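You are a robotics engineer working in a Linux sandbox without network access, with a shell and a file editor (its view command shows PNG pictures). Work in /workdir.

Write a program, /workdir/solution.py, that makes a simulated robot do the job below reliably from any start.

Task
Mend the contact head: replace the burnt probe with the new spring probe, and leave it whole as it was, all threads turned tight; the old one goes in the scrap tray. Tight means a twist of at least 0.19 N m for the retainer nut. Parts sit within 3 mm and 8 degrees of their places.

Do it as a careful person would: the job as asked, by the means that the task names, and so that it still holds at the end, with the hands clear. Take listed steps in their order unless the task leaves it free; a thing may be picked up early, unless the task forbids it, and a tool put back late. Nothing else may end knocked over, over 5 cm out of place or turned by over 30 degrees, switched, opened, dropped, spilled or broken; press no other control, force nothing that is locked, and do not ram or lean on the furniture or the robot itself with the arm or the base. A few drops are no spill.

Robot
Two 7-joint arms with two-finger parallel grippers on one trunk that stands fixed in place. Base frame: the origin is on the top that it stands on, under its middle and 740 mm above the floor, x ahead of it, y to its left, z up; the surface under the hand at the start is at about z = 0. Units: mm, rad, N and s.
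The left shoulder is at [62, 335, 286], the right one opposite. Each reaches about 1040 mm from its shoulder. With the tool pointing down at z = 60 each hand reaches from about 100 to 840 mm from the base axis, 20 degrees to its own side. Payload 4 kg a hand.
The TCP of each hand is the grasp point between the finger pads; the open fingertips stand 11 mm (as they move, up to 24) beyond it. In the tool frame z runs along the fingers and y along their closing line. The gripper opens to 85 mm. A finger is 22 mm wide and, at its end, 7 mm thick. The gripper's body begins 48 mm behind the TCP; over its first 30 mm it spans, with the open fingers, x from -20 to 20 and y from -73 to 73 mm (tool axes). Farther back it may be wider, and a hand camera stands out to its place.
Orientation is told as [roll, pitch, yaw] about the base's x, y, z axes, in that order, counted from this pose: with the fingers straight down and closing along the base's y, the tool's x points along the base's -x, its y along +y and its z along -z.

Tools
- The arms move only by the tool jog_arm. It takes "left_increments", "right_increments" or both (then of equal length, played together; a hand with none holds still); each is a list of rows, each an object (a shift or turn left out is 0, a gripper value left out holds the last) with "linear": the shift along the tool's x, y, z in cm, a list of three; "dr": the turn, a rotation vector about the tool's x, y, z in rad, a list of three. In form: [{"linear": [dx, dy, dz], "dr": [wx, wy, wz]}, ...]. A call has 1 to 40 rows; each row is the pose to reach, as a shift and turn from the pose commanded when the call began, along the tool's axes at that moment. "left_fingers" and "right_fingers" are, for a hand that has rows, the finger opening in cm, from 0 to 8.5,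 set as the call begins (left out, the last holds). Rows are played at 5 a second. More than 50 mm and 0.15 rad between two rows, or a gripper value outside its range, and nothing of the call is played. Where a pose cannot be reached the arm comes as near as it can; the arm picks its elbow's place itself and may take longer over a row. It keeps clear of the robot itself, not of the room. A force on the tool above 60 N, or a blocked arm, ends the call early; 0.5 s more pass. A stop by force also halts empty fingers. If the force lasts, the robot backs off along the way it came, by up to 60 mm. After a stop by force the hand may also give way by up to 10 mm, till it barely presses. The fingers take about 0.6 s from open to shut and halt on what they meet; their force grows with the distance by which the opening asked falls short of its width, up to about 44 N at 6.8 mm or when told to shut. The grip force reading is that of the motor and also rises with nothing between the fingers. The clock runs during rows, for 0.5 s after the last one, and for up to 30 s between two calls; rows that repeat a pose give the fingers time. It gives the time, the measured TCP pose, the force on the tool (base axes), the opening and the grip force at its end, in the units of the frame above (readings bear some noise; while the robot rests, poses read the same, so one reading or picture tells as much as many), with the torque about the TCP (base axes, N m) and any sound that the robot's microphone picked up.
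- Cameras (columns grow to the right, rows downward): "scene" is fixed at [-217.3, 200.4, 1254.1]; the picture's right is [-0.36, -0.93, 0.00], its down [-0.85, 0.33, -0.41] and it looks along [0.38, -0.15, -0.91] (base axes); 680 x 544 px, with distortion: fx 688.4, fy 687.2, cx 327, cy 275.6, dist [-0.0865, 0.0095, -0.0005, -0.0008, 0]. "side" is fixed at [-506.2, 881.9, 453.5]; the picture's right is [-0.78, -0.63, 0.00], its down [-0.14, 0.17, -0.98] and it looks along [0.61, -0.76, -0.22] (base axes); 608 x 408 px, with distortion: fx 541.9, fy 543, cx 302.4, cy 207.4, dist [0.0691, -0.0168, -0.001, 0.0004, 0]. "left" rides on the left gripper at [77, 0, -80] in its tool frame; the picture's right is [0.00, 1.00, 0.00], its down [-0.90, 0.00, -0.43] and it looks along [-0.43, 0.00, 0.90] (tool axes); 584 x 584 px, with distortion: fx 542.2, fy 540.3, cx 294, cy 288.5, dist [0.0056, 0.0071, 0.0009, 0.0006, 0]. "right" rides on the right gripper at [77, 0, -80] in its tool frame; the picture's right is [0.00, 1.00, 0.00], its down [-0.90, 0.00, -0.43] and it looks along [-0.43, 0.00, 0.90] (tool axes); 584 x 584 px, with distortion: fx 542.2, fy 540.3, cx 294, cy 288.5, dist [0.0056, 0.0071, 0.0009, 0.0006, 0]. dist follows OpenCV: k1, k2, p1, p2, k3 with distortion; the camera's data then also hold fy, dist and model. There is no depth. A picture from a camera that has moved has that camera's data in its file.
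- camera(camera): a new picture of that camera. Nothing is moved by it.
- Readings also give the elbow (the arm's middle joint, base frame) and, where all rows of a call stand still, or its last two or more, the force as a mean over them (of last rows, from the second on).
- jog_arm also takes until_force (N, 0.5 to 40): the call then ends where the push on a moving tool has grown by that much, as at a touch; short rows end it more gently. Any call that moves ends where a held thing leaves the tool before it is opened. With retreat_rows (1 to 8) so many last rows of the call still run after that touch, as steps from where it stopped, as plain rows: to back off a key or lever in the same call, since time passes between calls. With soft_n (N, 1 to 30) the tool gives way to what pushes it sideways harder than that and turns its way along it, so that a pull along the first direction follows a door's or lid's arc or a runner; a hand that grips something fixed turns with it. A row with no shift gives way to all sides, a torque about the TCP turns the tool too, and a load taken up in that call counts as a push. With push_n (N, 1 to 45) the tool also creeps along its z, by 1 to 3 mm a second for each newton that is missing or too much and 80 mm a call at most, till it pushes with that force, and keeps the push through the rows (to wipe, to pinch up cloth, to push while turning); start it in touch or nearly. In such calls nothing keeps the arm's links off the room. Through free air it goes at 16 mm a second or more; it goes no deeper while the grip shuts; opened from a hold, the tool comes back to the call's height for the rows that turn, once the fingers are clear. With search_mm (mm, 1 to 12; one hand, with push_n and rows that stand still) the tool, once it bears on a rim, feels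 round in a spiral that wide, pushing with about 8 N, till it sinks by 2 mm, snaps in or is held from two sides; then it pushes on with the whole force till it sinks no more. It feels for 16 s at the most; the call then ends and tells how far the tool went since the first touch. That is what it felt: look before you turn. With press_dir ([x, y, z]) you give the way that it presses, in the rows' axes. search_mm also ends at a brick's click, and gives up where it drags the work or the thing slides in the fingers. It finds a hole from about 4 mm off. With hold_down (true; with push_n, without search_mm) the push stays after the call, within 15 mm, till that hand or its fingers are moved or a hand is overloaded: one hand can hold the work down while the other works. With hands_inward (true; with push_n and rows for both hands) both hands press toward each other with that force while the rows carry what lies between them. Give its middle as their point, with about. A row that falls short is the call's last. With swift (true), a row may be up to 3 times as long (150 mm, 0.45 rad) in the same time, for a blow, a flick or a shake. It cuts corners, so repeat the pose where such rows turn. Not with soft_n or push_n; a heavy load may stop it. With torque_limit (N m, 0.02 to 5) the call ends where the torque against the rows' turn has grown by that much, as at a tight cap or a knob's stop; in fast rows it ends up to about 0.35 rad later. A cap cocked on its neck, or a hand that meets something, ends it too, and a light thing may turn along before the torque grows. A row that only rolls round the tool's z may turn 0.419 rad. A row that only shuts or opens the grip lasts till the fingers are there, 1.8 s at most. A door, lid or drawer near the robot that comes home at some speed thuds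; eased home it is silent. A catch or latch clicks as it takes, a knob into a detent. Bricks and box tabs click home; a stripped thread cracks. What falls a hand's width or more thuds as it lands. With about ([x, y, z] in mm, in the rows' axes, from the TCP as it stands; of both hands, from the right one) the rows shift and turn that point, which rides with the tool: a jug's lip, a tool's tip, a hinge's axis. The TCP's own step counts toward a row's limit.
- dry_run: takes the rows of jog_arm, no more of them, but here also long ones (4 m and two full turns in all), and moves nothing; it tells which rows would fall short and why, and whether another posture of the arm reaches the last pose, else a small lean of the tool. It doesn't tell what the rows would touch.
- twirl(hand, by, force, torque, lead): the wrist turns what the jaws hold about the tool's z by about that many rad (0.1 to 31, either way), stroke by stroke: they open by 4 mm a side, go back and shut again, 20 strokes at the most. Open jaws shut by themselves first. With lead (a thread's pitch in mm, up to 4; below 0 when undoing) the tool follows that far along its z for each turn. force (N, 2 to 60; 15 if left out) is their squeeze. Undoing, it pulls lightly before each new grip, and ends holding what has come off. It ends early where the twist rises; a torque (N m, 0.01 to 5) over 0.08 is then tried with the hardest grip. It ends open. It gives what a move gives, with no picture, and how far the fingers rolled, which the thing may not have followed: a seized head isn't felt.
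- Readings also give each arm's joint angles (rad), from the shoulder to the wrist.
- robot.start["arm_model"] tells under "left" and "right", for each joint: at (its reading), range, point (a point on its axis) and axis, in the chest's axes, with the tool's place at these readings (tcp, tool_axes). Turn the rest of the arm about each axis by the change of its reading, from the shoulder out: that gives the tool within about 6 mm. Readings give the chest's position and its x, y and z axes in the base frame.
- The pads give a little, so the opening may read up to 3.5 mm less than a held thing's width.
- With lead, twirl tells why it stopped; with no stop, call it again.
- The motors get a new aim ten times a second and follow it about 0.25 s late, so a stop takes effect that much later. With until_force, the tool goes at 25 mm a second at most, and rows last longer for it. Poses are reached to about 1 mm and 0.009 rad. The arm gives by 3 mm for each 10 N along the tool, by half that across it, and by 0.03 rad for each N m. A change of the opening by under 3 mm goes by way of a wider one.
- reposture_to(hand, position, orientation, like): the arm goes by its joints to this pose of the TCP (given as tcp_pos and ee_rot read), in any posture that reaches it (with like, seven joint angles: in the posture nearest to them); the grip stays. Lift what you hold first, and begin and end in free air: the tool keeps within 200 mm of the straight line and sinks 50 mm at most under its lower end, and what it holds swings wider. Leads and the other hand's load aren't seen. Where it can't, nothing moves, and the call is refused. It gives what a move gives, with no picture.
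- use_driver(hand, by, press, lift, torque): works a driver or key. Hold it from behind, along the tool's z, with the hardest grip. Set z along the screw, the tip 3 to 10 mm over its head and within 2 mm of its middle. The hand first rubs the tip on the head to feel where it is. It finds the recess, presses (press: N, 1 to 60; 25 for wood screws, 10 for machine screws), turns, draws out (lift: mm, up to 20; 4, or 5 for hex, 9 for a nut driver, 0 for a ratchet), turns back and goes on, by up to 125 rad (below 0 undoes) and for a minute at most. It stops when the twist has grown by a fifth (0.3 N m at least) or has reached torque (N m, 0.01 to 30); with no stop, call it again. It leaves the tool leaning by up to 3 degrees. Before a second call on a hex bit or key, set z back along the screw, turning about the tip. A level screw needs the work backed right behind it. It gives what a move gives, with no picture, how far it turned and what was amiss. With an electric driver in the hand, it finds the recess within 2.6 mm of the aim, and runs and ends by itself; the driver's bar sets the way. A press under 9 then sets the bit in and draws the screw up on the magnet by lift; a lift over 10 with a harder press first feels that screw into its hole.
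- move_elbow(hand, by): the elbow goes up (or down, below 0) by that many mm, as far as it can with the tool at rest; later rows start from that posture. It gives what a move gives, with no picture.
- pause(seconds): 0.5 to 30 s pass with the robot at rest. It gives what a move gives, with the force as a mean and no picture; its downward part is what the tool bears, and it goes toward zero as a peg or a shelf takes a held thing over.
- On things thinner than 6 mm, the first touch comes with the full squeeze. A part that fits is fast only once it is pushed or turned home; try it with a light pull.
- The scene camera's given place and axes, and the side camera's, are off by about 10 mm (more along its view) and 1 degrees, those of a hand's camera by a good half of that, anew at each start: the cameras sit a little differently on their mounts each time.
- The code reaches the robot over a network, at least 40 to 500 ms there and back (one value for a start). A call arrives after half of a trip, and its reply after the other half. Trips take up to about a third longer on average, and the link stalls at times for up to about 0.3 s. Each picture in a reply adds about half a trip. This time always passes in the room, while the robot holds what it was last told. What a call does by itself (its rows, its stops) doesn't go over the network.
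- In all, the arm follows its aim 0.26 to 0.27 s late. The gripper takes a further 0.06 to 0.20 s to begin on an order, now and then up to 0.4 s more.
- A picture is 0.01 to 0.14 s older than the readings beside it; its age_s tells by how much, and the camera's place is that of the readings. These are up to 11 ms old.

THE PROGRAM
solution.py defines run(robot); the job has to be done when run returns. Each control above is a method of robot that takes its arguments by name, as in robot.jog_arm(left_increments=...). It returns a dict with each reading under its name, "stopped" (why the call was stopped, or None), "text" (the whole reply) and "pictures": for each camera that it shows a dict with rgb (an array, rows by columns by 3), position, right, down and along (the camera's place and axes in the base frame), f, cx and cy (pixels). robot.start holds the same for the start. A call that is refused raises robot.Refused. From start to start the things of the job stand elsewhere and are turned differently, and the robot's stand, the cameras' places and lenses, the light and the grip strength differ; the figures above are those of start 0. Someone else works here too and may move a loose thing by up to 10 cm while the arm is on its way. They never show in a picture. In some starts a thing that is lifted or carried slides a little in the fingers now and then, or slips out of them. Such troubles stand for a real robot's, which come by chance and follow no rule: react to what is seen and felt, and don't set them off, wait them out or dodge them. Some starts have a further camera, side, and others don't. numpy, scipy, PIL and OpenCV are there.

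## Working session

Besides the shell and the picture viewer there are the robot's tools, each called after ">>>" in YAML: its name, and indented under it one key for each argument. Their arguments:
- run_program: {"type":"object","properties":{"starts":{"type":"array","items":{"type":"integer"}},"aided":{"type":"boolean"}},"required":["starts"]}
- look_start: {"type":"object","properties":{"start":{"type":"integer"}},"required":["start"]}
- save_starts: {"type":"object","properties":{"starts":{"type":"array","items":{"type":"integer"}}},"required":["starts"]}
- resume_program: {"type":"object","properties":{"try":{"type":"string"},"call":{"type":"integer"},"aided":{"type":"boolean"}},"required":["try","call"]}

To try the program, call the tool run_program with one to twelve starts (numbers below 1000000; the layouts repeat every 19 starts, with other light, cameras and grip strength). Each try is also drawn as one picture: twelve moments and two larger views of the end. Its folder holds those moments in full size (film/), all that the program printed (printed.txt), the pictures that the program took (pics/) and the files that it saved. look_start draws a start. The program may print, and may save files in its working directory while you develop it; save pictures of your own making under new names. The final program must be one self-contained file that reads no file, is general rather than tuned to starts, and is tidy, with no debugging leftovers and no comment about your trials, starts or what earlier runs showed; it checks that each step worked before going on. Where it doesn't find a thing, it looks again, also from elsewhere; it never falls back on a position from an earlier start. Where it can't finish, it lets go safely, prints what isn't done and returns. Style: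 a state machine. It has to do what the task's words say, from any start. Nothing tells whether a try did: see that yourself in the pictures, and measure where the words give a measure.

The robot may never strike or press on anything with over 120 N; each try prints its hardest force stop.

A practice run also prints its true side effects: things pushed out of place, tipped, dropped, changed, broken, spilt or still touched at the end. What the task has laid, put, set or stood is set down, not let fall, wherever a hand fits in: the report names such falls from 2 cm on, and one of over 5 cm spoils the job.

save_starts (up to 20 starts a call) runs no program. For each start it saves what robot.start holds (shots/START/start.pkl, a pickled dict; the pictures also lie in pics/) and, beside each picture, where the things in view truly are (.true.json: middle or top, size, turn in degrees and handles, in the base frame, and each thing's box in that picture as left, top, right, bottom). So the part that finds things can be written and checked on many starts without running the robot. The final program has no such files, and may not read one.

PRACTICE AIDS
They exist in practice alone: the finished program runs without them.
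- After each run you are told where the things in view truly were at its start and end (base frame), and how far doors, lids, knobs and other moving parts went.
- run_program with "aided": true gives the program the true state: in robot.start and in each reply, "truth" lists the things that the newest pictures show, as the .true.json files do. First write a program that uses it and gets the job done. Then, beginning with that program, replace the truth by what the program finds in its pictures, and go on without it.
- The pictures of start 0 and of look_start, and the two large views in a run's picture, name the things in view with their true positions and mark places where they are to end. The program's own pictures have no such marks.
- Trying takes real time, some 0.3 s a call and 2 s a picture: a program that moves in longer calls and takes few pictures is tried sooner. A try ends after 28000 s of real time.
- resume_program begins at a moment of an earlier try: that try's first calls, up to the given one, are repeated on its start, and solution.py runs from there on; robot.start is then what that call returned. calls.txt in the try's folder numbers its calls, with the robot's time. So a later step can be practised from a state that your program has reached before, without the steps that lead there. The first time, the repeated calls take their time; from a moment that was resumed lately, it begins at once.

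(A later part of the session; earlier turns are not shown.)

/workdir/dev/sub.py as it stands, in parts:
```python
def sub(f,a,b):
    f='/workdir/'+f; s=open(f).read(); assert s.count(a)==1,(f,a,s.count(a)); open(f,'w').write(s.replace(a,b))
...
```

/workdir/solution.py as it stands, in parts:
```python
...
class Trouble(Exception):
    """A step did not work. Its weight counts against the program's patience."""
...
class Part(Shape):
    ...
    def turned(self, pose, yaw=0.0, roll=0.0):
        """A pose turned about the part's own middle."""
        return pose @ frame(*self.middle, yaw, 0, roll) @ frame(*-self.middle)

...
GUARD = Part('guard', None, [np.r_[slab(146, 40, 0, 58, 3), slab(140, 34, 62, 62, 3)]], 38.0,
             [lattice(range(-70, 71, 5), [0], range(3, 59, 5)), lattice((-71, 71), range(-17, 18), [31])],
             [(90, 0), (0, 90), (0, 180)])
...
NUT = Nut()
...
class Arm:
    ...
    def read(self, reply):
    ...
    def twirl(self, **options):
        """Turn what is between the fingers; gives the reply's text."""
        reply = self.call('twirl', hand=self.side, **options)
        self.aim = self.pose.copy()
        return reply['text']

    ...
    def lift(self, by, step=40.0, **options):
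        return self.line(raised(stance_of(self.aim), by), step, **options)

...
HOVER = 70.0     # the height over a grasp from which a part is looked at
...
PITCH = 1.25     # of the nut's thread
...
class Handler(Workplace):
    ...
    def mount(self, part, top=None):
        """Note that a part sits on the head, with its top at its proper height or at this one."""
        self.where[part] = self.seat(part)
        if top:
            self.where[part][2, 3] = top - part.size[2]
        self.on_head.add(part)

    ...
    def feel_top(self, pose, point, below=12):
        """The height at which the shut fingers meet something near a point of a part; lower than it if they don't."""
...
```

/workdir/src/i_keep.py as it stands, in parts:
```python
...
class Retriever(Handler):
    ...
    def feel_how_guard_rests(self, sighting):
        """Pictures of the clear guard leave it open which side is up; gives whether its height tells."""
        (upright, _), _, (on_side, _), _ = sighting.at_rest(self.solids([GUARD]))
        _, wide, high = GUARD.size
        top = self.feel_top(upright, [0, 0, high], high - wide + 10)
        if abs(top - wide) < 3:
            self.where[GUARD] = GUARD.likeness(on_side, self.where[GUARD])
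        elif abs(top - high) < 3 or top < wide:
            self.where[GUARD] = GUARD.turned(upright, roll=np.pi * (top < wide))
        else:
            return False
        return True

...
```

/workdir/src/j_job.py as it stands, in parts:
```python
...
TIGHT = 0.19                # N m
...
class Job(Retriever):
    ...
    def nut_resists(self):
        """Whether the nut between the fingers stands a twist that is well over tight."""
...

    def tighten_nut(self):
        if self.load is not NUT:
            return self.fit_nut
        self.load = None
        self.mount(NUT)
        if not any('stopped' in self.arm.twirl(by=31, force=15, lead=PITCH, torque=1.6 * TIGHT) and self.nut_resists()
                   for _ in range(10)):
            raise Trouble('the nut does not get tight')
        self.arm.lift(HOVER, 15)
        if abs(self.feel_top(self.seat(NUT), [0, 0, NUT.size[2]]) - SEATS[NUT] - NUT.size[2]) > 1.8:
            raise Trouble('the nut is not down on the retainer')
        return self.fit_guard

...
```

```bash
cd /workdir && cat dev/lg.sh; ls runs/024_start151 | head; grep -v '^ *[0-9.]* *#' runs/024_start151/log.txt | awk '$1>400 && $1<1400' | grep -v 'look #' | cut -c1-220 | head -80
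```

```text
#!/bin/bash
# lg.sh run t0 t1 [k]   k: key lines only
f=$(ls /workdir/runs/$1/log.txt)
awk -v a=$2 -v b=$3 '$1>=a && $1<=b' $f | { if [ -n "$4" ]; then grep -v "   #\|look #"; else cat; fi; } | sed -E "s/the force on the tool changed by as much as was asked[^']*/T/; s/; the commanded pose[^']*//; s/ \(right hand\)//; s/jog_arm //; s/'hand': 'right',? ?//; s/right hand out of reach, approached as far as the arm can/OOR/; s/ +/ /g; s/'//g; s/until_force/uf/; s/ Mz -?0.0[0-9]?//; s/ F \[-?[01]\.[0-9], -?[01]\.[0-9], -?[01]\.[0-9]\]//" | cut -c1-230
calls.txt
film
film.png
log.txt
pics
pics.pkl
printed.txt
solution.py
 415.1   DROP nut at [578.6  79.9  42.1]
 416.3 PRINT remove_nut Trouble: dropped on purpose.
 416.3 STATE recover (share 1.00)
 426.1   match nut 1 ([604.3, 112.2, 11.5], -63, 0) 0.88
 451.9   match nut 5 ([605.5, 113.2, 11.5], -59, 180) 0.83
 451.9   match nut 5 ([605.5, 113.2, 11.5], -59, 180) 0.83
 451.9   LOCATE nut ok ([605.5, 113.2, 11.5], 121, 180) TRUE ([605.0, 113.0, 12.0], -106.0, 180, [0.0, 23.0])
 451.9   TUMBLE nut
 451.9   pinches (354, array([[611.12,  99.57,  26.8 ,   1.96,   0.75]]), np.float64(46.0))
 520.6   TUMBLED True ([378.0, -225.2, 12.0], 112, 90)
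 528.1   match nut 1 ([374.5, -226.4, 12.0], 113, 90) 0.93
 552.8   match nut 5 ([374.6, -227.0, 12.0], 111, 90) 0.68
 552.8   match nut 5 ([374.6, -227.0, 12.0], 111, 90) 0.68
 552.8   LOCATE nut ok ([374.6, -227.0, 12.0], -98, 90) TRUE ([375.0, -227.0, 12.0], 22.0, 90, [-5.0, 28.0])
 552.8   TUMBLE nut
 552.8   pinches (621, array([[ 368.46, -210.75,   27.21,    1.93,   -0.7 ]]), np.float64(46.0))
 609.0   TUMBLED True ([649.8, -209.4, 11.5], -70, 0)
 617.7   match nut 1 ([649.1, -207.4, 11.5], 64, 0) 1.0
 644.1   match nut 5 ([649.0, -208.2, 11.5], 175, 0) 0.84
 644.1   match nut 5 ([649.0, -208.2, 11.5], 175, 0) 0.84
 644.1   LOCATE nut ok ([649.0, -208.2, 11.5], 175, 0) TRUE ([649.0, -208.0, 12.0], -47.0, 0, [0.0, 23.0])
 644.1 STATE remove_nut (share 0.84)
 644.1 STATE remove_retainer (share 0.84)
 698.4   confirm retainer ok ([522.7, -263.0, 5.0], 0, 0) share 0.97 TRUE ([523.0, -263.0, 5.0], 0.0, 0, [0.0, 10.0])
 698.4 STATE find_burnt_probe (share 0.97)
 704.4   brass [0.88 0.89 0.   0.89]
 704.4 STATE scrap_burnt_probe (share 0.97)
 709.7   spot scrap tray True [720.02   9.56   0.    -0.06] score 0.98 share 1.00 TRUE ([720.0, 10.0, 15.0], 0.0, 0, [0.0, 30.0])
 753.1   confirm burnt probe ok ([721.3, 8.5, 27.0], -135, 0) share 0.86 TRUE ([720.0, 8.0, 27.0], 30.0, 0, [4.0, 50.0])
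 753.1 STATE scrap_burnt_probe (share 0.86)
 757.8   spot scrap tray True [719.85  10.     0.    -0.08] score 0.98 share 1.00 TRUE ([720.0, 10.0, 15.0], 0.0, 0, [0.0, 30.0])
 757.8 STATE fit_new_probe (share 1.00)
 763.6   confirm new probe ok ([409.8, -120.1, 23.0], -31, 0) share 0.93 TRUE ([410.0, -120.0, 23.0], 116.0, 0, [0.0, 46.0])
 814.5   brass [0.89 0.89 0.89 0.89]
 814.5 STATE fit_retainer (share 0.93)
 820.5   confirm retainer ok ([522.4, -262.8, 5.0], 0, 0) share 0.97 TRUE ([523.0, -263.0, 5.0], 0.0, 0, [0.0, 10.0])
 863.2 STATE fit_nut (share 0.99)
 868.1   confirm nut ok ([649.5, -208.7, 11.5], 174, 0) share 1.00 TRUE ([649.0, -208.0, 12.0], -47.0, 0, [0.0, 23.0])
 910.3 STATE tighten_nut (share 1.00)
1078.2 PRINT tighten_nut Trouble: the nut does not get tight.
1078.2 STATE recover (share 1.00)
1097.3   HIGH None
1098.6   match nut 1 ([385.7, -186.3, 12.0], 179, 90) 0.87
1125.4   match nut 5 ([386.6, -186.2, 12.0], -177, 90) 0.76
1125.4   match nut 5 ([386.6, -186.2, 12.0], -177, 90) 0.76
1125.4   LOCATE nut ok ([386.6, -186.2, 12.0], -26, 90) TRUE ([386.0, -186.0, 12.0], -86.0, 90, [-5.0, 28.0])
1125.4   TUMBLE nut
1125.4   pinches (379, array([[ 384.77, -186.31,   31.83,    0.04,   -0.33]]), np.float64(46.0))
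1176.5   TUMBLED True ([326.4, -117.6, 11.6], 138, 67)
1184.8   match nut 1 ([325.8, -118.4, 11.5], -43, 180) 0.74
1211.9   match nut 5 ([325.7, -117.3, 11.5], 6, 180) 0.71
1211.9   match nut 5 ([325.7, -117.3, 11.5], 6, 180) 0.71
1211.9   LOCATE nut ok ([325.7, -117.3, 11.5], -174, 180) TRUE ([326.0, -117.0, 11.0], -122.0, 67, [-8.0, 31.0])
1211.9   TUMBLE nut
1211.9   pinches (406, array([[ 325.69, -102.68,   26.15,    1.57,   -0.82]]), np.float64(46.0))
1268.0   TUMBLED True ([703.9, -244.5, 12.0], -119, 90)
1275.2   match nut 1 ([699.4, -254.7, 12.0], -141, 90) 0.95
1301.0   match nut 5 ([699.8, -254.8, 12.0], -142, 90) 0.83
1301.0   match nut 5 ([699.8, -254.8, 12.0], -142, 90) 0.83
1301.0   LOCATE nut ok ([699.8, -254.8, 12.0], 10, 90) TRUE ([700.0, -255.0, 12.0], 129.0, 90, [-5.0, 28.0])
1301.0   TUMBLE nut
1301.0   pinches (581, array([[ 684.3 , -267.09,   26.96,    0.67,    0.73]]), np.float64(46.0))
1363.7   TUMBLED True ([433.5, -225.0, 11.5], 128, 0)
1371.3   match nut 1 ([432.6, -224.3, 11.5], -147, 0) 1.0
1397.8   match nut 5 ([433.1, -224.3, 11.5], -73, 0) 0.84
1397.8   match nut 5 ([433.1, -224.3, 11.5], -73, 0) 0.84
1397.8   LOCATE nut ok ([433.1, -224.3, 11.5], -73, 0) TRUE ([433.0, -224.0, 12.0], 106.0, 0, [0.0, 23.0])
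1397.8 STATE tighten_nut (share 0.84)
1397.8 STATE fit_nut (share 0.84)
```

```bash
cd /workdir && for s in 153 155 154; do echo == $s; grep -E 'guard|DROP|STATE (fit_guard|remove_guard|recover)' runs/024_start$s/log.txt | grep -v match | cut -c1-200 | head -50; done
```

```text
== 153
  63.9 STATE remove_guard (share 0.96)
  98.6   DROP guard at [140.5 130.1 129.3]
  99.7 PRINT remove_guard Trouble: dropped on purpose.
  99.7 STATE recover (share 0.96)
 130.4   LOCATE guard ok ([133.7, 131.3, 31.0], -45, 0) TRUE ([134.0, 130.0, 31.0], -45.0, 0, [0.0, 62.0])
 165.6 STATE remove_guard (share 0.99)
 411.8   DROP retainer at [192.  136.5 115.6]
 412.8 STATE recover (share 1.00)
 479.7   LOCATE guard ok ([131.9, 129.3, 31.0], -47, 0) TRUE ([133.0, 129.0, 31.0], -46.0, 0, [0.0, 62.0])
 520.6   confirm guard ok ([131.0, 129.1, 31.0], 134, 0) share 1.00 TRUE ([133.0, 129.0, 31.0], -46.0, 0, [0.0, 62.0])
 956.0 STATE fit_guard (share 1.00)
 963.2   confirm guard ok ([55.2, 129.6, 31.0], -46, 0) share 1.00 TRUE ([54.0, 130.0, 31.0], 134.0, 0, [0.0, 62.0])
== 155
  55.5 STATE remove_guard (share 0.98)
 106.7   confirm guard ok ([678.1, -137.4, 31.0], 0, 0) share 1.00 TRUE ([679.0, -137.0, 31.0], 0.0, 0, [0.0, 62.0])
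 539.4   DROP nut at [569.9 -10.  112.2]
 540.3 STATE recover (share 1.00)
 887.7 STATE fit_guard (share 1.00)
 890.8   confirm guard ok ([678.1, -137.4, 31.0], 0, 0) share 1.00 TRUE ([679.0, -137.0, 31.0], 0.0, 0, [0.0, 62.0])
 918.1   DROP guard at [585.3 -27.9 169.4]
 919.1 PRINT fit_guard Trouble: dropped on purpose.
 919.1 STATE recover (share 1.00)
 970.6   LOCATE guard ok ([606.0, -160.3, 31.0], 9, 0) TRUE ([606.0, -162.0, 31.0], 10.0, 180, [0.0, 62.0])
1008.5   TUMBLE guard
1088.5   LOCATE guard ok ([660.2, -135.8, 73.0], 100, 90) TRUE ([660.0, -136.0, 73.0], -81.0, 90, [0.0, 146.0])
1088.5   TUMBLE guard
1166.0   LOCATE guard ok ([677.6, -189.4, 31.0], 101, 0) TRUE ([677.0, -190.0, 31.0], 101.0, 0, [0.0, 62.0])
1200.5 STATE fit_guard (share 1.00)
1206.4   confirm guard ok ([678.1, -189.6, 31.0], -80, 0) share 1.00 TRUE ([677.0, -190.0, 31.0], 101.0, 0, [0.0, 62.0])
== 154
  81.7 STATE remove_guard (share 0.90)
 121.9   DROP guard at [164.7  58.4 164.1]
 123.1 PRINT remove_guard Trouble: dropped on purpose.
 123.1 STATE recover (share 0.90)
 155.9   LOCATE guard ok ([137.1, 94.0, 20.0], -130, 90) TRUE ([137.0, 95.0, 20.0], -131.0, 90, [0.0, 40.0])
 194.4   TUMBLE guard
 277.9   LOCATE guard ok ([329.3, 197.5, 73.0], -91, 90) TRUE ([329.0, 196.0, 73.0], 94.0, 90, [0.0, 146.0])
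 277.9   TUMBLE guard
 373.1   LOCATE guard ok ([42.4, 124.6, 31.0], 178, 0) TRUE ([43.0, 124.0, 31.0], 178.0, 0, [0.0, 62.0])
 407.4 STATE remove_guard (share 1.00)
 657.1   DROP retainer at [249.9   2.5 120. ]
 658.3 STATE recover (share 1.00)
 988.0 STATE recover (share 1.00)
1292.2 STATE fit_guard (share 1.00)
1301.2   confirm guard ok ([41.8, 124.0, 31.0], -2, 0) share 1.00 TRUE ([43.0, 124.0, 31.0], 178.0, 0, [0.0, 62.0])
1325.6 PRINT fit_guard Trouble: the right arm was stopped: stopped in row 12 (right hand): the held thing left the tool; the commanded pose is now the measured one.
1325.6 STATE recover (share 1.00)
1360.7   LOCATE guard ok ([74.3, 157.9, 20.0], -7, 90) TRUE ([75.0, 158.0, 20.0], 173.0, 90, [0.0, 40.0])
1397.9   TUMBLE guard
1437.8 STATE recover (share 1.00)
1474.2   LOCATE guard ok ([195.0, 237.2, 20.0], 35, 90) TRUE ([195.0, 234.0, 20.0], 32.0, 90, [0.0, 40.0])
1513.6   TUMBLE guard
1583.9   LOCATE guard ok ([255.3, 299.3, 73.0], 33, 90) TRUE ([253.0, 300.0, 73.0], -144.0, 90, [0.0, 146.0])
1583.9   TUMBLE guard
1622.8 STATE recover (share 1.00)
1661.0   LOCATE guard ok ([-10.2, 161.1, 31.0], 171, 0) TRUE ([-10.0, 160.0, 31.0], 171.0, 180, [0.0, 62.0])
1697.1   TUMBLE guard
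1771.2   LOCATE guard ok ([150.5, 178.2, 73.0], -8, 90) TRUE ([150.0, 178.0, 73.0], 6.0, 90, [0.0, 146.0])
1771.2   TUMBLE guard
1825.6 PRINT recover Trouble: the guard did not come to rest where it should.
1825.6 STATE recover (share 1.00)
1871.9   LOCATE guard ok ([517.1, 231.4, 31.0], -8, 0) TRUE ([518.0, 232.0, 31.0], -8.0, 0, [0.0, 62.0])
1896.2   TUMBLE guard
1952.9   HIGH guard
1991.9   LOCATE guard ok ([347.2, 251.5, 31.0], -98, 0) TRUE ([348.0, 251.0, 31.0], 82.0, 0, [0.0, 62.0])
2020.9 STATE fit_guard (share 1.00)
2023.7   confirm guard ok ([347.0, 252.1, 31.0], -99, 0) share 1.00 TRUE ([348.0, 251.0, 31.0], 82.0, 0, [0.0, 62.0])
```

```bash
cd /workdir && dev/lg.sh 024_start151 863 1098
```

```text
 863.2 look #304 [470.4 -10.6 155.6 -0.01 -0. ]
 863.2 STATE fit_nut (share 0.99)
 866.8 #305 {n: 9, fingers: 4.6} [647.3, -207.9, 101.6] [ 0.18 -0. ] w 46.4 q [ 0.87 0.03 1.09 -0.01] 
 868.1 look #307 [ 647.5 -208. 101.7 0.18 -0. ]
 868.1 confirm nut ok ([649.5, -208.7, 11.5], 174, 0) share 1.00 TRUE ([649.0, -208.0, 12.0], -47.0, 0, [0.0, 23.0])
 870.3 #308 {n: 3} [648.4, -208.7, 101.7] [ 0.18 -0. ] w 46.4 q [ 0.87 0.03 1.1 -0.01] 
 873.1 #310 {n: 3} [649.7, -208.9, 103.7] [ 0.18 -0. ] w 46.4 q [ 0.87 0.03 1.1 -0.01] 
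 878.8 #312 {n: 17, uf: 6} [649.7, -209.0, 34.5] [ 0.18 -0. ] w 46.4 q [ 0.96 0.03 0.96 -0.01] 
 881.7 #314 {n: 3} [649.6, -208.9, 33.6] [ 0.18 -0. ] w 46.4 q [ 0.97 0.03 0.96 -0.01] 
 884.5 #316 {n: 1, fingers: 0.0} [649.7, -208.9, 33.6] [ 0.18 -0. ] w 24.5 q [ 0.97 0.03 0.96 -0.01] 
 888.3 #318 {n: 7, uf: 20} [649.2, -208.2, 48.3] [ 0.18 -0. ] IN[-0. -0.3 -0.8] tilt 0 w 24.5 q [ 0.94 0.03 0.99 -0.01] 
 890.0 #319 {n: 4} [649.9, -208.3, 62.9] [ 0.18 -0. ] IN[-0.9 0.4 -0.2] tilt 0 w 24.5 q [ 0.93 0.03 1.02 -0.01] 
 894.5 #320 {n: 17} [470.4, -9.4, 130.6] [ 0.51 -0.01] IN[-0.4 0.3 -0.5] tilt 0 w 24.5 q [ 0.67 -0.06 0.98 -0.18] 
 896.2 #321 {n: 4} [469.8, -8.8, 121.0] [ 0.51 -0.01] IN[-0.6 -0.2 -0.1] tilt 0 w 24.5 q [ 0.69 -0.06 0.96 -0.18] 
 899.2 #323 {n: 3} [471.0, -10.5, 121.0] [ 0.51 -0.01] IN[-0. 0.4 -0.1] tilt 0 w 24.5 q [ 0.69 -0.06 0.96 -0.18] 
 902.0 #325 {n: 3} [470.6, -9.5, 122.1] [ 0.51 -0.01] IN[-0.6 0.1 0. ] tilt 0 w 24.5 q [ 0.68 -0.06 0.96 -0.18] 
 904.9 #327 {n: 3} [469.4, -10.3, 121.9] [ 0.51 -0.01] IN[-0.5 0.4 -0.2] tilt 0 w 24.5 q [ 0.68 -0.06 0.96 -0.18] 
 909.0 #329 {n: 12, uf: 5} [470.6, -11.0, 114.1] [ 0.51 -0.01] IN[ 2. -0.3 -0. ] tilt 9 w 23.1 q [ 0.69 -0.06 0.95 -0.18] [stopped in row 10: T]
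 910.3 STATE tighten_nut (share 1.00)
 932.2 #331 twirl {by: 31, force: 15, lead: 1.25, torque: 0.3} [470.6, -10.9, 110.4] [ 0.35 -0.01] w 0.1 q [ 0.7 -0.03 0.93 -0.33] [fingers rolled: 3.316, strokes: 2, stopped: the grip shut on nothing]
 933.3 #332 {n: 1, fingers: 0.0} [470.6, -10.9, 110.4] [ 0.35 -0.01] w 0.1 q [ 0.7 -0.03 0.93 -0.33] 
 941.5 #334 {n: 30, torque_limit: 0.25} [471.1, -10.7, 110.5] [ 0.05 -0.01] w 0.1 q [ 0.7 0.04 0.93 -0.58] 
 943.0 #335 {n: 1, fingers: 3.4} [471.1, -10.7, 110.4] [ 0.05 -0.01] w 34.0 q [ 0.7 0.04 0.93 -0.58] 
 947.0 #337 twirl {by: 31, force: 15, lead: 1.25, torque: 0.3} [471.1, -10.7, 110.4] [ 0.05 -0.01] w 0.0 q [ 0.7 0.04 0.93 -0.58] [fingers rolled: 0.0, strokes: 0, stopped: the jaws are shut, and hold nothing]
 948.1 #338 {n: 1, fingers: 0.0} [471.1, -10.7, 110.4] [ 0.05 -0.01] w 0.0 q [ 0.7 0.04 0.93 -0.58] 
 956.4 #340 {n: 30, torque_limit: 0.25} [470.5, -10.7, 111.0] [-0.25 -0. ] w 0.0 q [ 0.69 0.12 0.93 -0.83] 
 958.0 #341 {n: 1, fingers: 3.4} [470.5, -10.6, 111.0] [-0.25 -0. ] w 34.0 q [ 0.69 0.12 0.93 -0.83] 
 962.0 #343 twirl {by: 31, force: 15, lead: 1.25, torque: 0.3} [470.6, -10.7, 110.9] [-0.25 -0. ] w 0.3 q [ 0.69 0.12 0.93 -0.83] [fingers rolled: 0.0, strokes: 0, stopped: the jaws are shut, and hold nothing]
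 963.1 #344 {n: 1, fingers: 0.0} [470.6, -10.7, 111.0] [-0.25 -0. ] w 0.3 q [ 0.69 0.12 0.93 -0.83] 
 971.3 #346 {n: 30, torque_limit: 0.25} [471.3, -11.0, 110.7] [-0.56 -0.01] w 0.3 q [ 0.7 0.2 0.94 -1.08] 
 972.8 #347 {n: 1, fingers: 3.4} [471.5, -10.8, 111.5] [-0.56 -0.01] w 34.0 q [ 0.69 0.2 0.94 -1.08] 
 976.7 #349 twirl {by: 31, force: 15, lead: 1.25, torque: 0.3} [471.5, -10.8, 111.4] [-0.56 -0.01] w 0.0 q [ 0.69 0.2 0.94 -1.08] [fingers rolled: 0.0, strokes: 0, stopped: the jaws are shut, and hold nothing]
 977.8 #350 {n: 1, fingers: 0.0} [471.5, -10.8, 111.4] [-0.56 -0.01] w 0.0 q [ 0.69 0.2 0.94 -1.08] 
 986.0 #352 {n: 30, torque_limit: 0.25} [471.4, -10.7, 110.9] [-0.85 0. ] w 0.0 q [ 0.7 0.28 0.95 -1.33] 
 987.6 #353 {n: 1, fingers: 3.4} [471.4, -10.7, 110.9] [-0.85 0. ] w 34.1 q [ 0.7 0.28 0.95 -1.33] 
 991.6 #355 twirl {by: 31, force: 15, lead: 1.25, torque: 0.3} [471.5, -10.7, 110.9] [-0.85 0. ] w 0.2 q [ 0.7 0.28 0.95 -1.33] [fingers rolled: 0.0, strokes: 0, stopped: the jaws are shut, and hold nothing]
 992.6 #356 {n: 1, fingers: 0.0} [471.5, -10.7, 110.9] [-0.85 0. ] w 0.2 q [ 0.7 0.28 0.95 -1.33] 
1001.0 #358 {n: 30, torque_limit: 0.25} [471.0, -10.3, 110.7] [-1.15 -0. ] w 0.2 q [ 0.71 0.36 0.96 -1.58] 
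1002.5 #359 {n: 1, fingers: 3.4} [471.0, -10.4, 110.7] [-1.15 -0. ] w 33.8 q [ 0.71 0.36 0.96 -1.58] 
1006.5 #361 twirl {by: 31, force: 15, lead: 1.25, torque: 0.3} [471.0, -10.4, 110.7] [-1.15 -0. ] w 0.0 q [ 0.71 0.36 0.96 -1.58] [fingers rolled: 0.0, strokes: 0, stopped: the jaws are shut, and hold nothing]
1007.5 #362 {n: 1, fingers: 0.0} [471.0, -10.4, 110.7] [-1.15 -0. ] w 0.0 q [ 0.71 0.36 0.96 -1.58] 
1015.9 #364 {n: 30, torque_limit: 0.25} [470.7, -10.1, 110.3] [-1.45 -0. ] w 0.0 q [ 0.72 0.44 0.97 -1.82] 
1017.3 #365 {n: 1, fingers: 3.4} [470.7, -10.1, 110.2] [-1.46 -0. ] w 34.2 q [ 0.72 0.44 0.97 -1.83] 
1021.4 #367 twirl {by: 31, force: 15, lead: 1.25, torque: 0.3} [470.7, -10.1, 110.2] [-1.46 -0. ] w 0.0 q [ 0.72 0.44 0.97 -1.83] [fingers rolled: 0.0, strokes: 0, stopped: the jaws are shut, and hold nothing]
1022.5 #368 {n: 1, fingers: 0.0} [470.7, -10.1, 110.2] [-1.46 -0. ] w 0.0 q [ 0.72 0.44 0.97 -1.83] 
1030.8 #370 {n: 30, torque_limit: 0.25} [470.7, -9.4, 111.0] [-1.75 0. ] w 0.0 q [ 0.73 0.52 0.99 -2.09] 
1032.2 #371 {n: 1, fingers: 3.4} [470.7, -9.4, 110.9] [-1.75 0. ] w 33.8 q [ 0.73 0.52 0.99 -2.09] 
1036.2 #373 twirl {by: 31, force: 15, lead: 1.25, torque: 0.3} [470.7, -9.4, 110.9] [-1.75 0. ] w 0.0 q [ 0.73 0.52 0.99 -2.09] [fingers rolled: 0.0, strokes: 0, stopped: the jaws are shut, and hold nothing]
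1037.3 #374 {n: 1, fingers: 0.0} [470.8, -9.4, 110.9] [-1.75 0. ] w 0.0 q [ 0.73 0.52 0.99 -2.09] 
1045.6 #376 {n: 30, torque_limit: 0.25} [470.7, -9.7, 110.7] [-2.05 0. ] w 0.0 q [ 0.75 0.59 1.01 -2.34] 
1047.1 #377 {n: 1, fingers: 3.4} [470.8, -9.8, 110.7] [-2.05 0. ] w 34.1 q [ 0.75 0.59 1.01 -2.34] 
1051.1 #379 twirl {by: 31, force: 15, lead: 1.25, torque: 0.3} [470.7, -9.8, 111.6] [-2.05 0. ] w 0.1 q [ 0.75 0.6 1.01 -2.34] [fingers rolled: 0.0, strokes: 0, stopped: the jaws are shut, and hold nothing]
1052.2 #380 {n: 1, fingers: 0.0} [470.7, -9.8, 111.7] [-2.05 0. ] w 0.1 q [ 0.75 0.6 1.01 -2.34] 
1060.4 #382 {n: 30, torque_limit: 0.25} [470.3, -9.4, 111.3] [-2.35 0. ] w 0.1 q [ 0.77 0.67 1.03 -2.59] 
1061.9 #383 {n: 1, fingers: 3.4} [470.4, -9.5, 111.3] [-2.35 0. ] w 33.8 q [ 0.77 0.67 1.03 -2.59] 
1065.9 #385 twirl {by: 31, force: 15, lead: 1.25, torque: 0.3} [470.4, -9.5, 111.3] [-2.35 0. ] w 0.0 q [ 0.77 0.67 1.03 -2.59] [fingers rolled: 0.0, strokes: 0, stopped: the jaws are shut, and hold nothing]
1067.0 #386 {n: 1, fingers: 0.0} [470.4, -9.5, 111.3] [-2.35 0. ] w 0.0 q [ 0.77 0.67 1.03 -2.59] 
1075.3 #388 {n: 30, torque_limit: 0.25} [470.8, -10.1, 111.4] [-2.65 0. ] w 0.0 q [ 0.79 0.74 1.05 -2.85] 
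1076.8 #389 {n: 1, fingers: 3.4} [470.8, -10.1, 111.4] [-2.65 0. ] w 34.4 q [ 0.79 0.74 1.05 -2.85] 
1078.2 PRINT tighten_nut Trouble: the nut does not get tight.
1078.2 STATE recover (share 1.00)
1080.8 #392 {n: 1, fingers: 4.24} [470.8, -10.1, 111.4] [-2.65 0. ] w 42.5 q [ 0.79 0.74 1.05 -2.85] 
1084.1 #394 {n: 5} [469.7, -10.0, 220.3] [-2.65 0. ] w 42.5 q [ 0.66 0.81 1.3 -2.93] 
1086.1 #395 {n: 5} [469.4, -9.1, 330.4] [-2.65 0. ] w 42.5 q [ 0.59 0.84 1.6 -3.01] 
1095.8 #396 reposture_to {} [441.8, -25.5, 332.5] [0.66 0.44] w 42.5 q [ 0.13 -0. 0.84 -0.02] 
1097.3 #397 {n: 1, fingers: 8.5} [441.9, -25.5, 332.3] [0.66 0.44] w 85.4 q [ 0.13 -0. 0.84 -0.02] 
1097.3 HIGH None
```

```bash
cd /workdir && for f in runs/0{18,19,20,21,22,23,24}_start*/log.txt; do [ -f $f ] || continue; n=$(grep -n 'STATE tighten_nut' $f | head -1 | cut -d: -f1); [ -z "$n" ] && continue; echo -n "$(echo $f | cut -d/ -f2) "; sed -n "$((n-1))p" $f | sed -E "s/ +/ /g; s/.*\} //; s/ Mz.*//" | tr '\n' ' '; sed -n "$((n+1))p" $f | sed -E "s/ +/ /g; s/.*\} //; s/ \[ ?-?[0-9.]+ +-?[0-9.]+ ?\].*fingers rolled/ rolled/" | cut -c1-130; done | tail -70
```

```text
018_start85 [469.9, -10.1, 112.7] [ 0.52 -0. ] IN[-0.2 -0.1 0.6] tilt 0 w 24.3 F [1.3, 0.4, -3.1] [470.2, -10.5, 112.8] rolled: 15.882', 'strokes: 6']
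018_start87 [240.0, -19.9, 112.8] [1.05 0. ] IN[-0.2 0.1 1.4] tilt 0 w 23.3 F [0.3, -0.1, 0.5] [240.1, -19.8, 109.3] rolled: 16.057', 'strokes: 6']
018_start89 [189.8, 29.8, 111.8] [ 1.05 -0. ] IN[-0.3 0. 0.4] tilt 0 w 24.4 F [0.2, 0.0, -0.1] [189.9, 29.9, 109.0] rolled: 15.882', 'strokes: 6']
018_start91 [470.1, -10.0, 112.5] [1.05 0.01] IN[-0.6 -0.1 0.5] tilt 0 w 24.9 F [0.4, 0.8, -0.5] [470.2, -9.8, 109.8] rolled: 16.406', 'strokes: 6']
018_start93 [240.5, 81.0, 111.4] [1.05 0. ] IN[-0.5 0.1 0.4] tilt 0 w 24.4 F [0.1, 1.1, 1.1] [240.3, 80.1, 108.8] rolled: 15.882', 'strokes: 6']
018_start94 [470.1, -10.1, 111.9] [ 0.53 -0. ] IN[-0.6 -0.2 0.4] tilt 0 w 23.2 F [1.2, 0.5, 0.5] [469.8, -10.2, 109.8] rolled: 15.882', 'strokes: 6']
018_start95 [190.1, 30.2, 112.7] [1.04 0. ] IN[ 0.1 -0. 0.3] tilt 0 w 23.1 F [-0.1, -0.1, -0.5] [189.9, 29.9, 109.7] rolled: 15.533', 'strokes: 6']
018_start96 [290.5, 131.0, 111.3] [ 1.04 -0.01] IN[-0.5 0. 0.4] tilt 0 w 24.6 F [0.4, -0.5, -0.4] [290.7, 130.3, 106.9] rolled: 16.057', 'strokes: 6']
019_start100 [290.2, -233.2, 112.7] [0.26 0.01] IN[-0.2 -0.2 0.2] tilt 0 w 23.2 F [-0.5, 1.1, 0.6] [289.8, -233.1, 110.3] rolled: 16.93', 'strokes: 6']
019_start101 [470.0, -10.1, 112.7] [0.53 0. ] IN[-0.5 -0.1 0.3] tilt 0 w 23.4 F [-0.3, 0.6, 0.5] [470.2, -10.5, 110.4] rolled: 15.882', 'strokes: 6']
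019_start102 [239.4, 79.2, 113.8] [ 1.05 -0. ] IN[1.1 0.1 1.9] tilt 0 w 23.2 F [0.4, -0.2, 0.7] [240.0, 80.2, 110.6] rolled: 15.882', 'strokes: 6']
019_start103 [239.9, 80.0, 111.7] [1.05 0. ] IN[-0.2 0.1 0.5] tilt 0 w 24.0 F [0.6, 0.2, 0.1] [239.8, 80.2, 108.9] rolled: 15.708', 'strokes: 6']
019_start105 [290.1, 30.0, 112.6] [1.04 0. ] IN[-0.5 -0.1 0.2] tilt 0 w 24.8 F [0.2, 0.8, 0.8] [290.1, 29.9, 109.3] rolled: 16.406', 'strokes: 6']
019_start106 [240.3, -19.5, 112.2] [ 1.05 -0. ] IN[-0.5 -0.1 0.6] tilt 0 w 24.8 F [-0.3, -0.5, 0.1] [240.2, -20.1, 108.6] rolled: 16.232', 'strokes: 6']
019_start107 [290.5, 30.6, 112.6] [ 1.04 -0.01] IN[-0.6 -0. 0.3] tilt 0 w 25.0 F [-0.4, 0.6, -0.1] [290.0, 30.0, 110.3] rolled: 16.406', 'strokes: 6']
019_start108 [189.9, 29.8, 112.6] [1.57 0. ] IN[-0.1 0. 0.6] tilt 0 w 25.0 F [0.1, 1.2, 0.4] [189.8, 30.0, 109.9] rolled: 16.406', 'strokes: 6']
019_start97 [239.2, -21.2, 114.3] [ 1.05 -0.01] IN[ 1.3 -0. 1.9] tilt 0 w 23.3 F [-2.3, -1.9, 0.5] [240.3, -19.9, 110.8] rolled: 16.232', 'strokes: 6']
019_start98 [570.6, -9.9, 111.8] [ 0.52 -0.01] IN[ 0.2 -0.3 0.5] tilt 0 w 24.0 F [-0.7, 0.9, -0.6] [570.0, -10.4, 109.8] rolled: 15.725', 'strokes: 7']
019_start99 [571.1, -9.7, 114.5] [ 0.52 -0. ] IN[-1. -0.3 2.3] tilt 0 w 23.2 F [0.5, 1.4, 0.6] [570.0, -10.1, 112.0] rolled: 15.708', 'strokes: 6']
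021_start109 [290.0, 130.0, 112.0] [ 1.05 -0.01] IN[-0.4 -0. 0.3] tilt 0 w 24.4 F [0.3, 1.1, 1.2] [290.2, 130.1, 109.5] rolled: 16.057', 'strokes: 6']
021_start110 [470.7, -10.1, 111.1] [0.52 0. ] IN[-0.1 -0.4 0.1] tilt 0 w 23.3 F [0.9, 0.1, 0.7] [470.1, -10.0, 109.2] rolled: 15.882', 'strokes: 6']
021_start111 [240.1, 80.5, 112.6] [1.05 0. ] IN[-0.6 0.2 0.2] tilt 0 w 24.6 F [-0.5, 1.2, 0.7] [240.4, 80.1, 111.0] rolled: 15.882', 'strokes: 6']
021_start112 [240.3, 80.6, 111.9] [ 1.04 -0. ] IN[-0.4 0. 0.6] tilt 0 w 24.2 F [-0.2, 0.4, -0.2] [240.2, 80.0, 109.3] rolled: 15.882', 'strokes: 6']
021_start113 [469.3, -10.9, 113.7] [ 0.53 -0. ] IN[ 1.3 -0.3 2.3] tilt 0 w 23.0 F [-2.8, 1.7, 1.2] [469.9, -10.2, 111.4] rolled: 15.882', 'strokes: 6']
021_start114 [190.1, 30.6, 111.3] [1.05 0.01] IN[-0.4 0.2 0.4] tilt 0 w 24.4 F [-0.8, 0.9, 0.3] [190.2, 30.4, 108.3] rolled: 15.882', 'strokes: 6']
021_start115 [290.3, 130.6, 111.8] [1.05 0.01] IN[-0.5 -0. 0.5] tilt 0 w 22.9 F [0.9, 2.3, -3.8] [289.9, 130.5, 109.8] rolled: 16.057', 'strokes: 6']
021_start116 [240.6, -19.1, 112.0] [1.05 0.01] IN[-0.7 -0. 0.2] tilt 0 w 24.9 F [-0.2, 0.6, 0.8] [240.0, -19.9, 108.8] rolled: 16.232', 'strokes: 6']
021_start117 [570.5, -9.9, 111.1] [ 0.52 -0. ] IN[-0.1 -0.2 0.2] tilt 0 w 23.4 F [-0.5, -0.1, 0.8] [569.6, -10.7, 109.0] rolled: 15.708', 'strokes: 6']
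021_start118 [570.8, -9.9, 112.1] [ 0.52 -0. ] IN[-0.7 -0.2 0.5] tilt 0 w 24.2 F [-0.6, -0.2, 0.5] [570.4, -10.3, 109.9] rolled: 15.708', 'strokes: 6']
021_start119 [291.4, -232.9, 112.1] [0.26 0. ] IN[-1.1 -0.3 0.5] tilt 0 w 24.8 F [0.2, -0.1, -0.2] [290.2, -233.4, 108.7] rolled: 16.93', 'strokes: 6']
021_start120 [471.0, -9.4, 112.2] [0.52 0.01] IN[-1.4 -0. 0.2] tilt 0 w 23.2 F [0.6, -2.3, 0.5] [470.3, -9.7, 109.4] rolled: 15.882', 'strokes: 6']
023_start134 [290.5, 130.9, 112.0] [ 1.05 -0. ] IN[-0.5 0.1 0.3] tilt 0 w 24.2 F [-0.4, 0.5, 0.0] [290.5, 130.5, 109.2] rolled: 16.057', 'strokes: 6']
023_start135 [240.6, -18.7, 111.9] [ 1.05 -0. ] IN[-0.9 0.1 0.7] tilt 0 w 23.7 F [-0.1, 1.2, -0.2] [240.3, -20.1, 108.5] rolled: 16.232', 'strokes: 6']
023_start136 [571.1, -9.8, 112.4] [0.53 0.01] IN[-0.7 -0.3 0.4] tilt 0 w 23.3 F [0.3, -0.5, -0.6] [569.9, -10.1, 110.7] rolled: 15.708', 'strokes: 6']
023_start138 [290.0, -233.4, 111.8] [ 0.26 -0.01] IN[-0.3 -0.4 0.6] tilt 0 w 23.5 F [0.1, 0.3, -0.7] [290.0, -233.6, 108.1] rolled: 16.93', 'strokes: 6']
023_start139 [470.2, -10.0, 112.4] [ 1.05 -0. ] IN[-0.6 -0.2 0.3] tilt 0 w 23.2 F [0.1, 0.0, 0.1] [470.3, -10.4, 108.5] rolled: 16.406', 'strokes: 6']
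023_start140 [239.1, 79.8, 113.0] [1.05 0.01] IN[ 4.1 0.1 -0.4] tilt 6 w 23.1 F [-0.1, -0.8, 0.9] [240.3, 80.8, 110.6] rolled: 15.882', 'strokes: 6']
023_start141 [240.2, 80.1, 112.4] [ 1.05 -0. ] IN[-0. -0.1 0.7] tilt 0 w 24.8 F [0.3, 0.4, -0.6] [240.0, 79.6, 109.8] rolled: 15.882', 'strokes: 6']
023_start142 [469.9, -10.1, 111.9] [ 0.52 -0.01] IN[ 0.1 -0.1 0.1] tilt 0 w 24.7 F [-0.4, -0.2, 0.2] [470.5, -10.3, 109.5] rolled: 15.882', 'strokes: 6']
023_start143 [290.7, 30.8, 111.8] [ 1.05 -0.01] IN[-0.7 -0.1 0.4] tilt 0 w 24.9 F [0.4, 0.2, 1.1] [290.3, 29.8, 108.7] rolled: 16.406', 'strokes: 6']
024_start145 [289.9, 29.7, 113.1] [1.05 0. ] IN[ 0.2 -0.1 0.9] tilt 0 w 24.2 F [0.1, 2.9, -0.5] [290.0, 30.1, 110.1] rolled: 16.406', 'strokes: 6']
024_start146 [189.8, 29.8, 113.3] [1.04 0. ] IN[-0. -0. 1.8] tilt 0 w 24.4 F [3.2, 1.1, -0.2] [190.7, 30.5, 110.6] rolled: 15.882', 'strokes: 6']
024_start147 [289.7, 129.5, 111.8] [1.05 0. ] IN[-0.1 -0. 0.4] tilt 0 w 24.0 F [0.1, 0.9, -1.0] [290.5, 130.5, 109.6] rolled: 16.057', 'strokes: 6']
024_start148 [470.2, -9.9, 112.1] [1.05 0. ] IN[-0.4 -0.2 0.8] tilt 0 w 24.3 F [0.8, 0.0, 0.7] [470.0, -10.1, 108.6] rolled: 16.406', 'strokes: 6']
024_start149 [240.6, 81.0, 112.8] [ 1.05 -0.01] IN[-0.9 0. 0.4] tilt 0 w 24.9 F [0.2, 0.5, 0.1] [240.4, 80.1, 109.8] rolled: 15.882', 'strokes: 6']
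024_start150 [240.1, 79.9, 113.1] [1.05 0.01] IN[-0.3 -0. 0.7] tilt 0 w 24.7 F [-1.8, 1.2, 0.6] [239.8, 80.3, 110.4] rolled: 15.882', 'strokes: 6']
024_start151 [470.6, -11.0, 114.1] [ 0.51 -0.01] IN[ 2. -0.3 -0. ] tilt 9 w 23.1 F [-0.2, 0.0, 0.9] [470.6, -10.9, 110.4] rolled: 3.316', 'strokes: 2', 'stopped: the grip shut on nothing']
024_start152 [190.2, 30.2, 113.3] [1.05 0. ] IN[-0.8 -0.1 0.7] tilt 0 w 24.4 F [-1.2, -0.1, 0.2] [190.0, 30.3, 110.1] rolled: 15.882', 'strokes: 6']
024_start153 [290.4, 130.6, 112.2] [1.05 0. ] IN[-0.3 0. 0.2] tilt 0 w 23.4 F [0.8, 0.4, 0.4] [289.5, 130.3, 109.9] rolled: 16.057', 'strokes: 6']
024_start154 [240.0, -19.5, 111.9] [1.05 0. ] IN[-0.5 0.2 0.5] tilt 0 w 24.5 F [-0.6, 0.0, 0.7] [239.1, -20.5, 108.4] rolled: 16.232', 'strokes: 6']
024_start155 [569.8, -10.7, 113.4] [0.52 0. ] IN[-0. 0.4 -0.4] tilt 0 w 23.3 F [0.3, -1.3, -0.3] [570.1, -10.2, 110.2] rolled: 15.708', 'strokes: 6']
024_start156 [570.2, -10.2, 111.6] [ 0.52 -0. ] IN[ 0.3 -0.3 -0. ] tilt 0 w 24.8 F [0.4, -0.1, -0.6] [570.0, -10.2, 109.1] rolled: 15.708', 'strokes: 6']
```

```bash
cd /workdir && python3 - <<'E'
exec(open('/workdir/dev/sub.py').read())
sub('src/i_keep.py','''        _, wide, high = GUARD.size
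        top = self.feel_top(upright, [0, 0, high], high - wide + 10)
''','''        upright = GUARD.turned(upright, np.pi * (upright[:3, 0] @ self.where[GUARD][:3, 0] < 0))
        _, wide, high = GUARD.size
        top = self.feel_top(upright, [0, 0, high], high - wide + 10)
''')
sub('src/j_job.py','''    def tighten_nut(self):
        if self.load is not NUT:
            return self.fit_nut
        self.load = None
        self.mount(NUT)
        if not any('stopped' in self.arm.twirl(by=31, force=15, lead=PITCH, torque=1.6 * TIGHT) and self.nut_resists()
                   for _ in range(10)):
            raise Trouble('the nut does not get tight')
        self.arm.lift(HOVER, 15)
''','''    def screw_down(self):
        """Turn the nut between the fingers till it is tight."""
        for _ in range(10):
            report = self.arm.twirl(by=31, force=15, lead=PITCH, torque=1.6 * TIGHT)
            if self.arm.width < NUT.width / 2:
                raise Trouble('the nut has come off the stud')
            if 'stopped' in report and self.nut_resists():
                return
        raise Trouble('the nut does not get tight')

    def tighten_nut(self):
        if self.load is not NUT:
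            return self.fit_nut
        self.load = None
        self.mount(NUT)
        self.screw_down()
        self.arm.lift(HOVER, 15)
''')
E
./build.sh && rm -rf /tmp/src_025 && cp -r src /tmp/src_025 && python3 -m pyflakes solution.py 2>&1 | head; python3 -c "import solution" && grep -nE 'truth|open\(|pickle|print\(' solution.py; dev/lg.sh 024_start150 900 1010 | grep -A3 twirl | head -30
```

```text
2161 solution.py
python3.13: No module named pyflakes
1896:                print(f'Trouble: {trouble}.')
1921:                print(f'Trouble: {trouble}.')
1923:        print('Not done:', ', '.join(names[names.index(self.interrupted.__name__):]).replace('_', ' '))
 925.5 #350 twirl {by: 31, force: 15, lead: 1.25, torque: 0.3} [239.4, 79.8, 107.9] [-2.27 -0. ] w 37.2 q [ 0.64 0.67 0.87 -2.98] [fingers rolled: 12.566, strokes: 5]
 983.1 #351 twirl {by: 31, force: 15, lead: 1.25, torque: 0.3} [239.7, 80.1, 107.6] [0.78 0.01] w 35.3 q [ 0.58 -0.18 0.78 -0.52] [fingers rolled: 7.191, strokes: 6, stopped: the twist at the wrist rose to the torque asked for]
 984.3 #352 {n: 1, fingers: 0.0} [239.8, 80.0, 107.7] [0.78 0.01] w 23.3 q [ 0.58 -0.18 0.78 -0.52] 
 986.5 #354 {n: 30, torque_limit: 0.25} [239.8, 80.0, 107.7] [0.77 0.01] w 23.3 q [ 0.58 -0.18 0.78 -0.53] [stopped in row 3: the torque grew by the amount asked]
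 988.0 #355 {n: 1, fingers: 3.4} [239.8, 80.0, 107.6] [0.77 0.01] w 33.8 q [ 0.58 -0.18 0.78 -0.53] 
```

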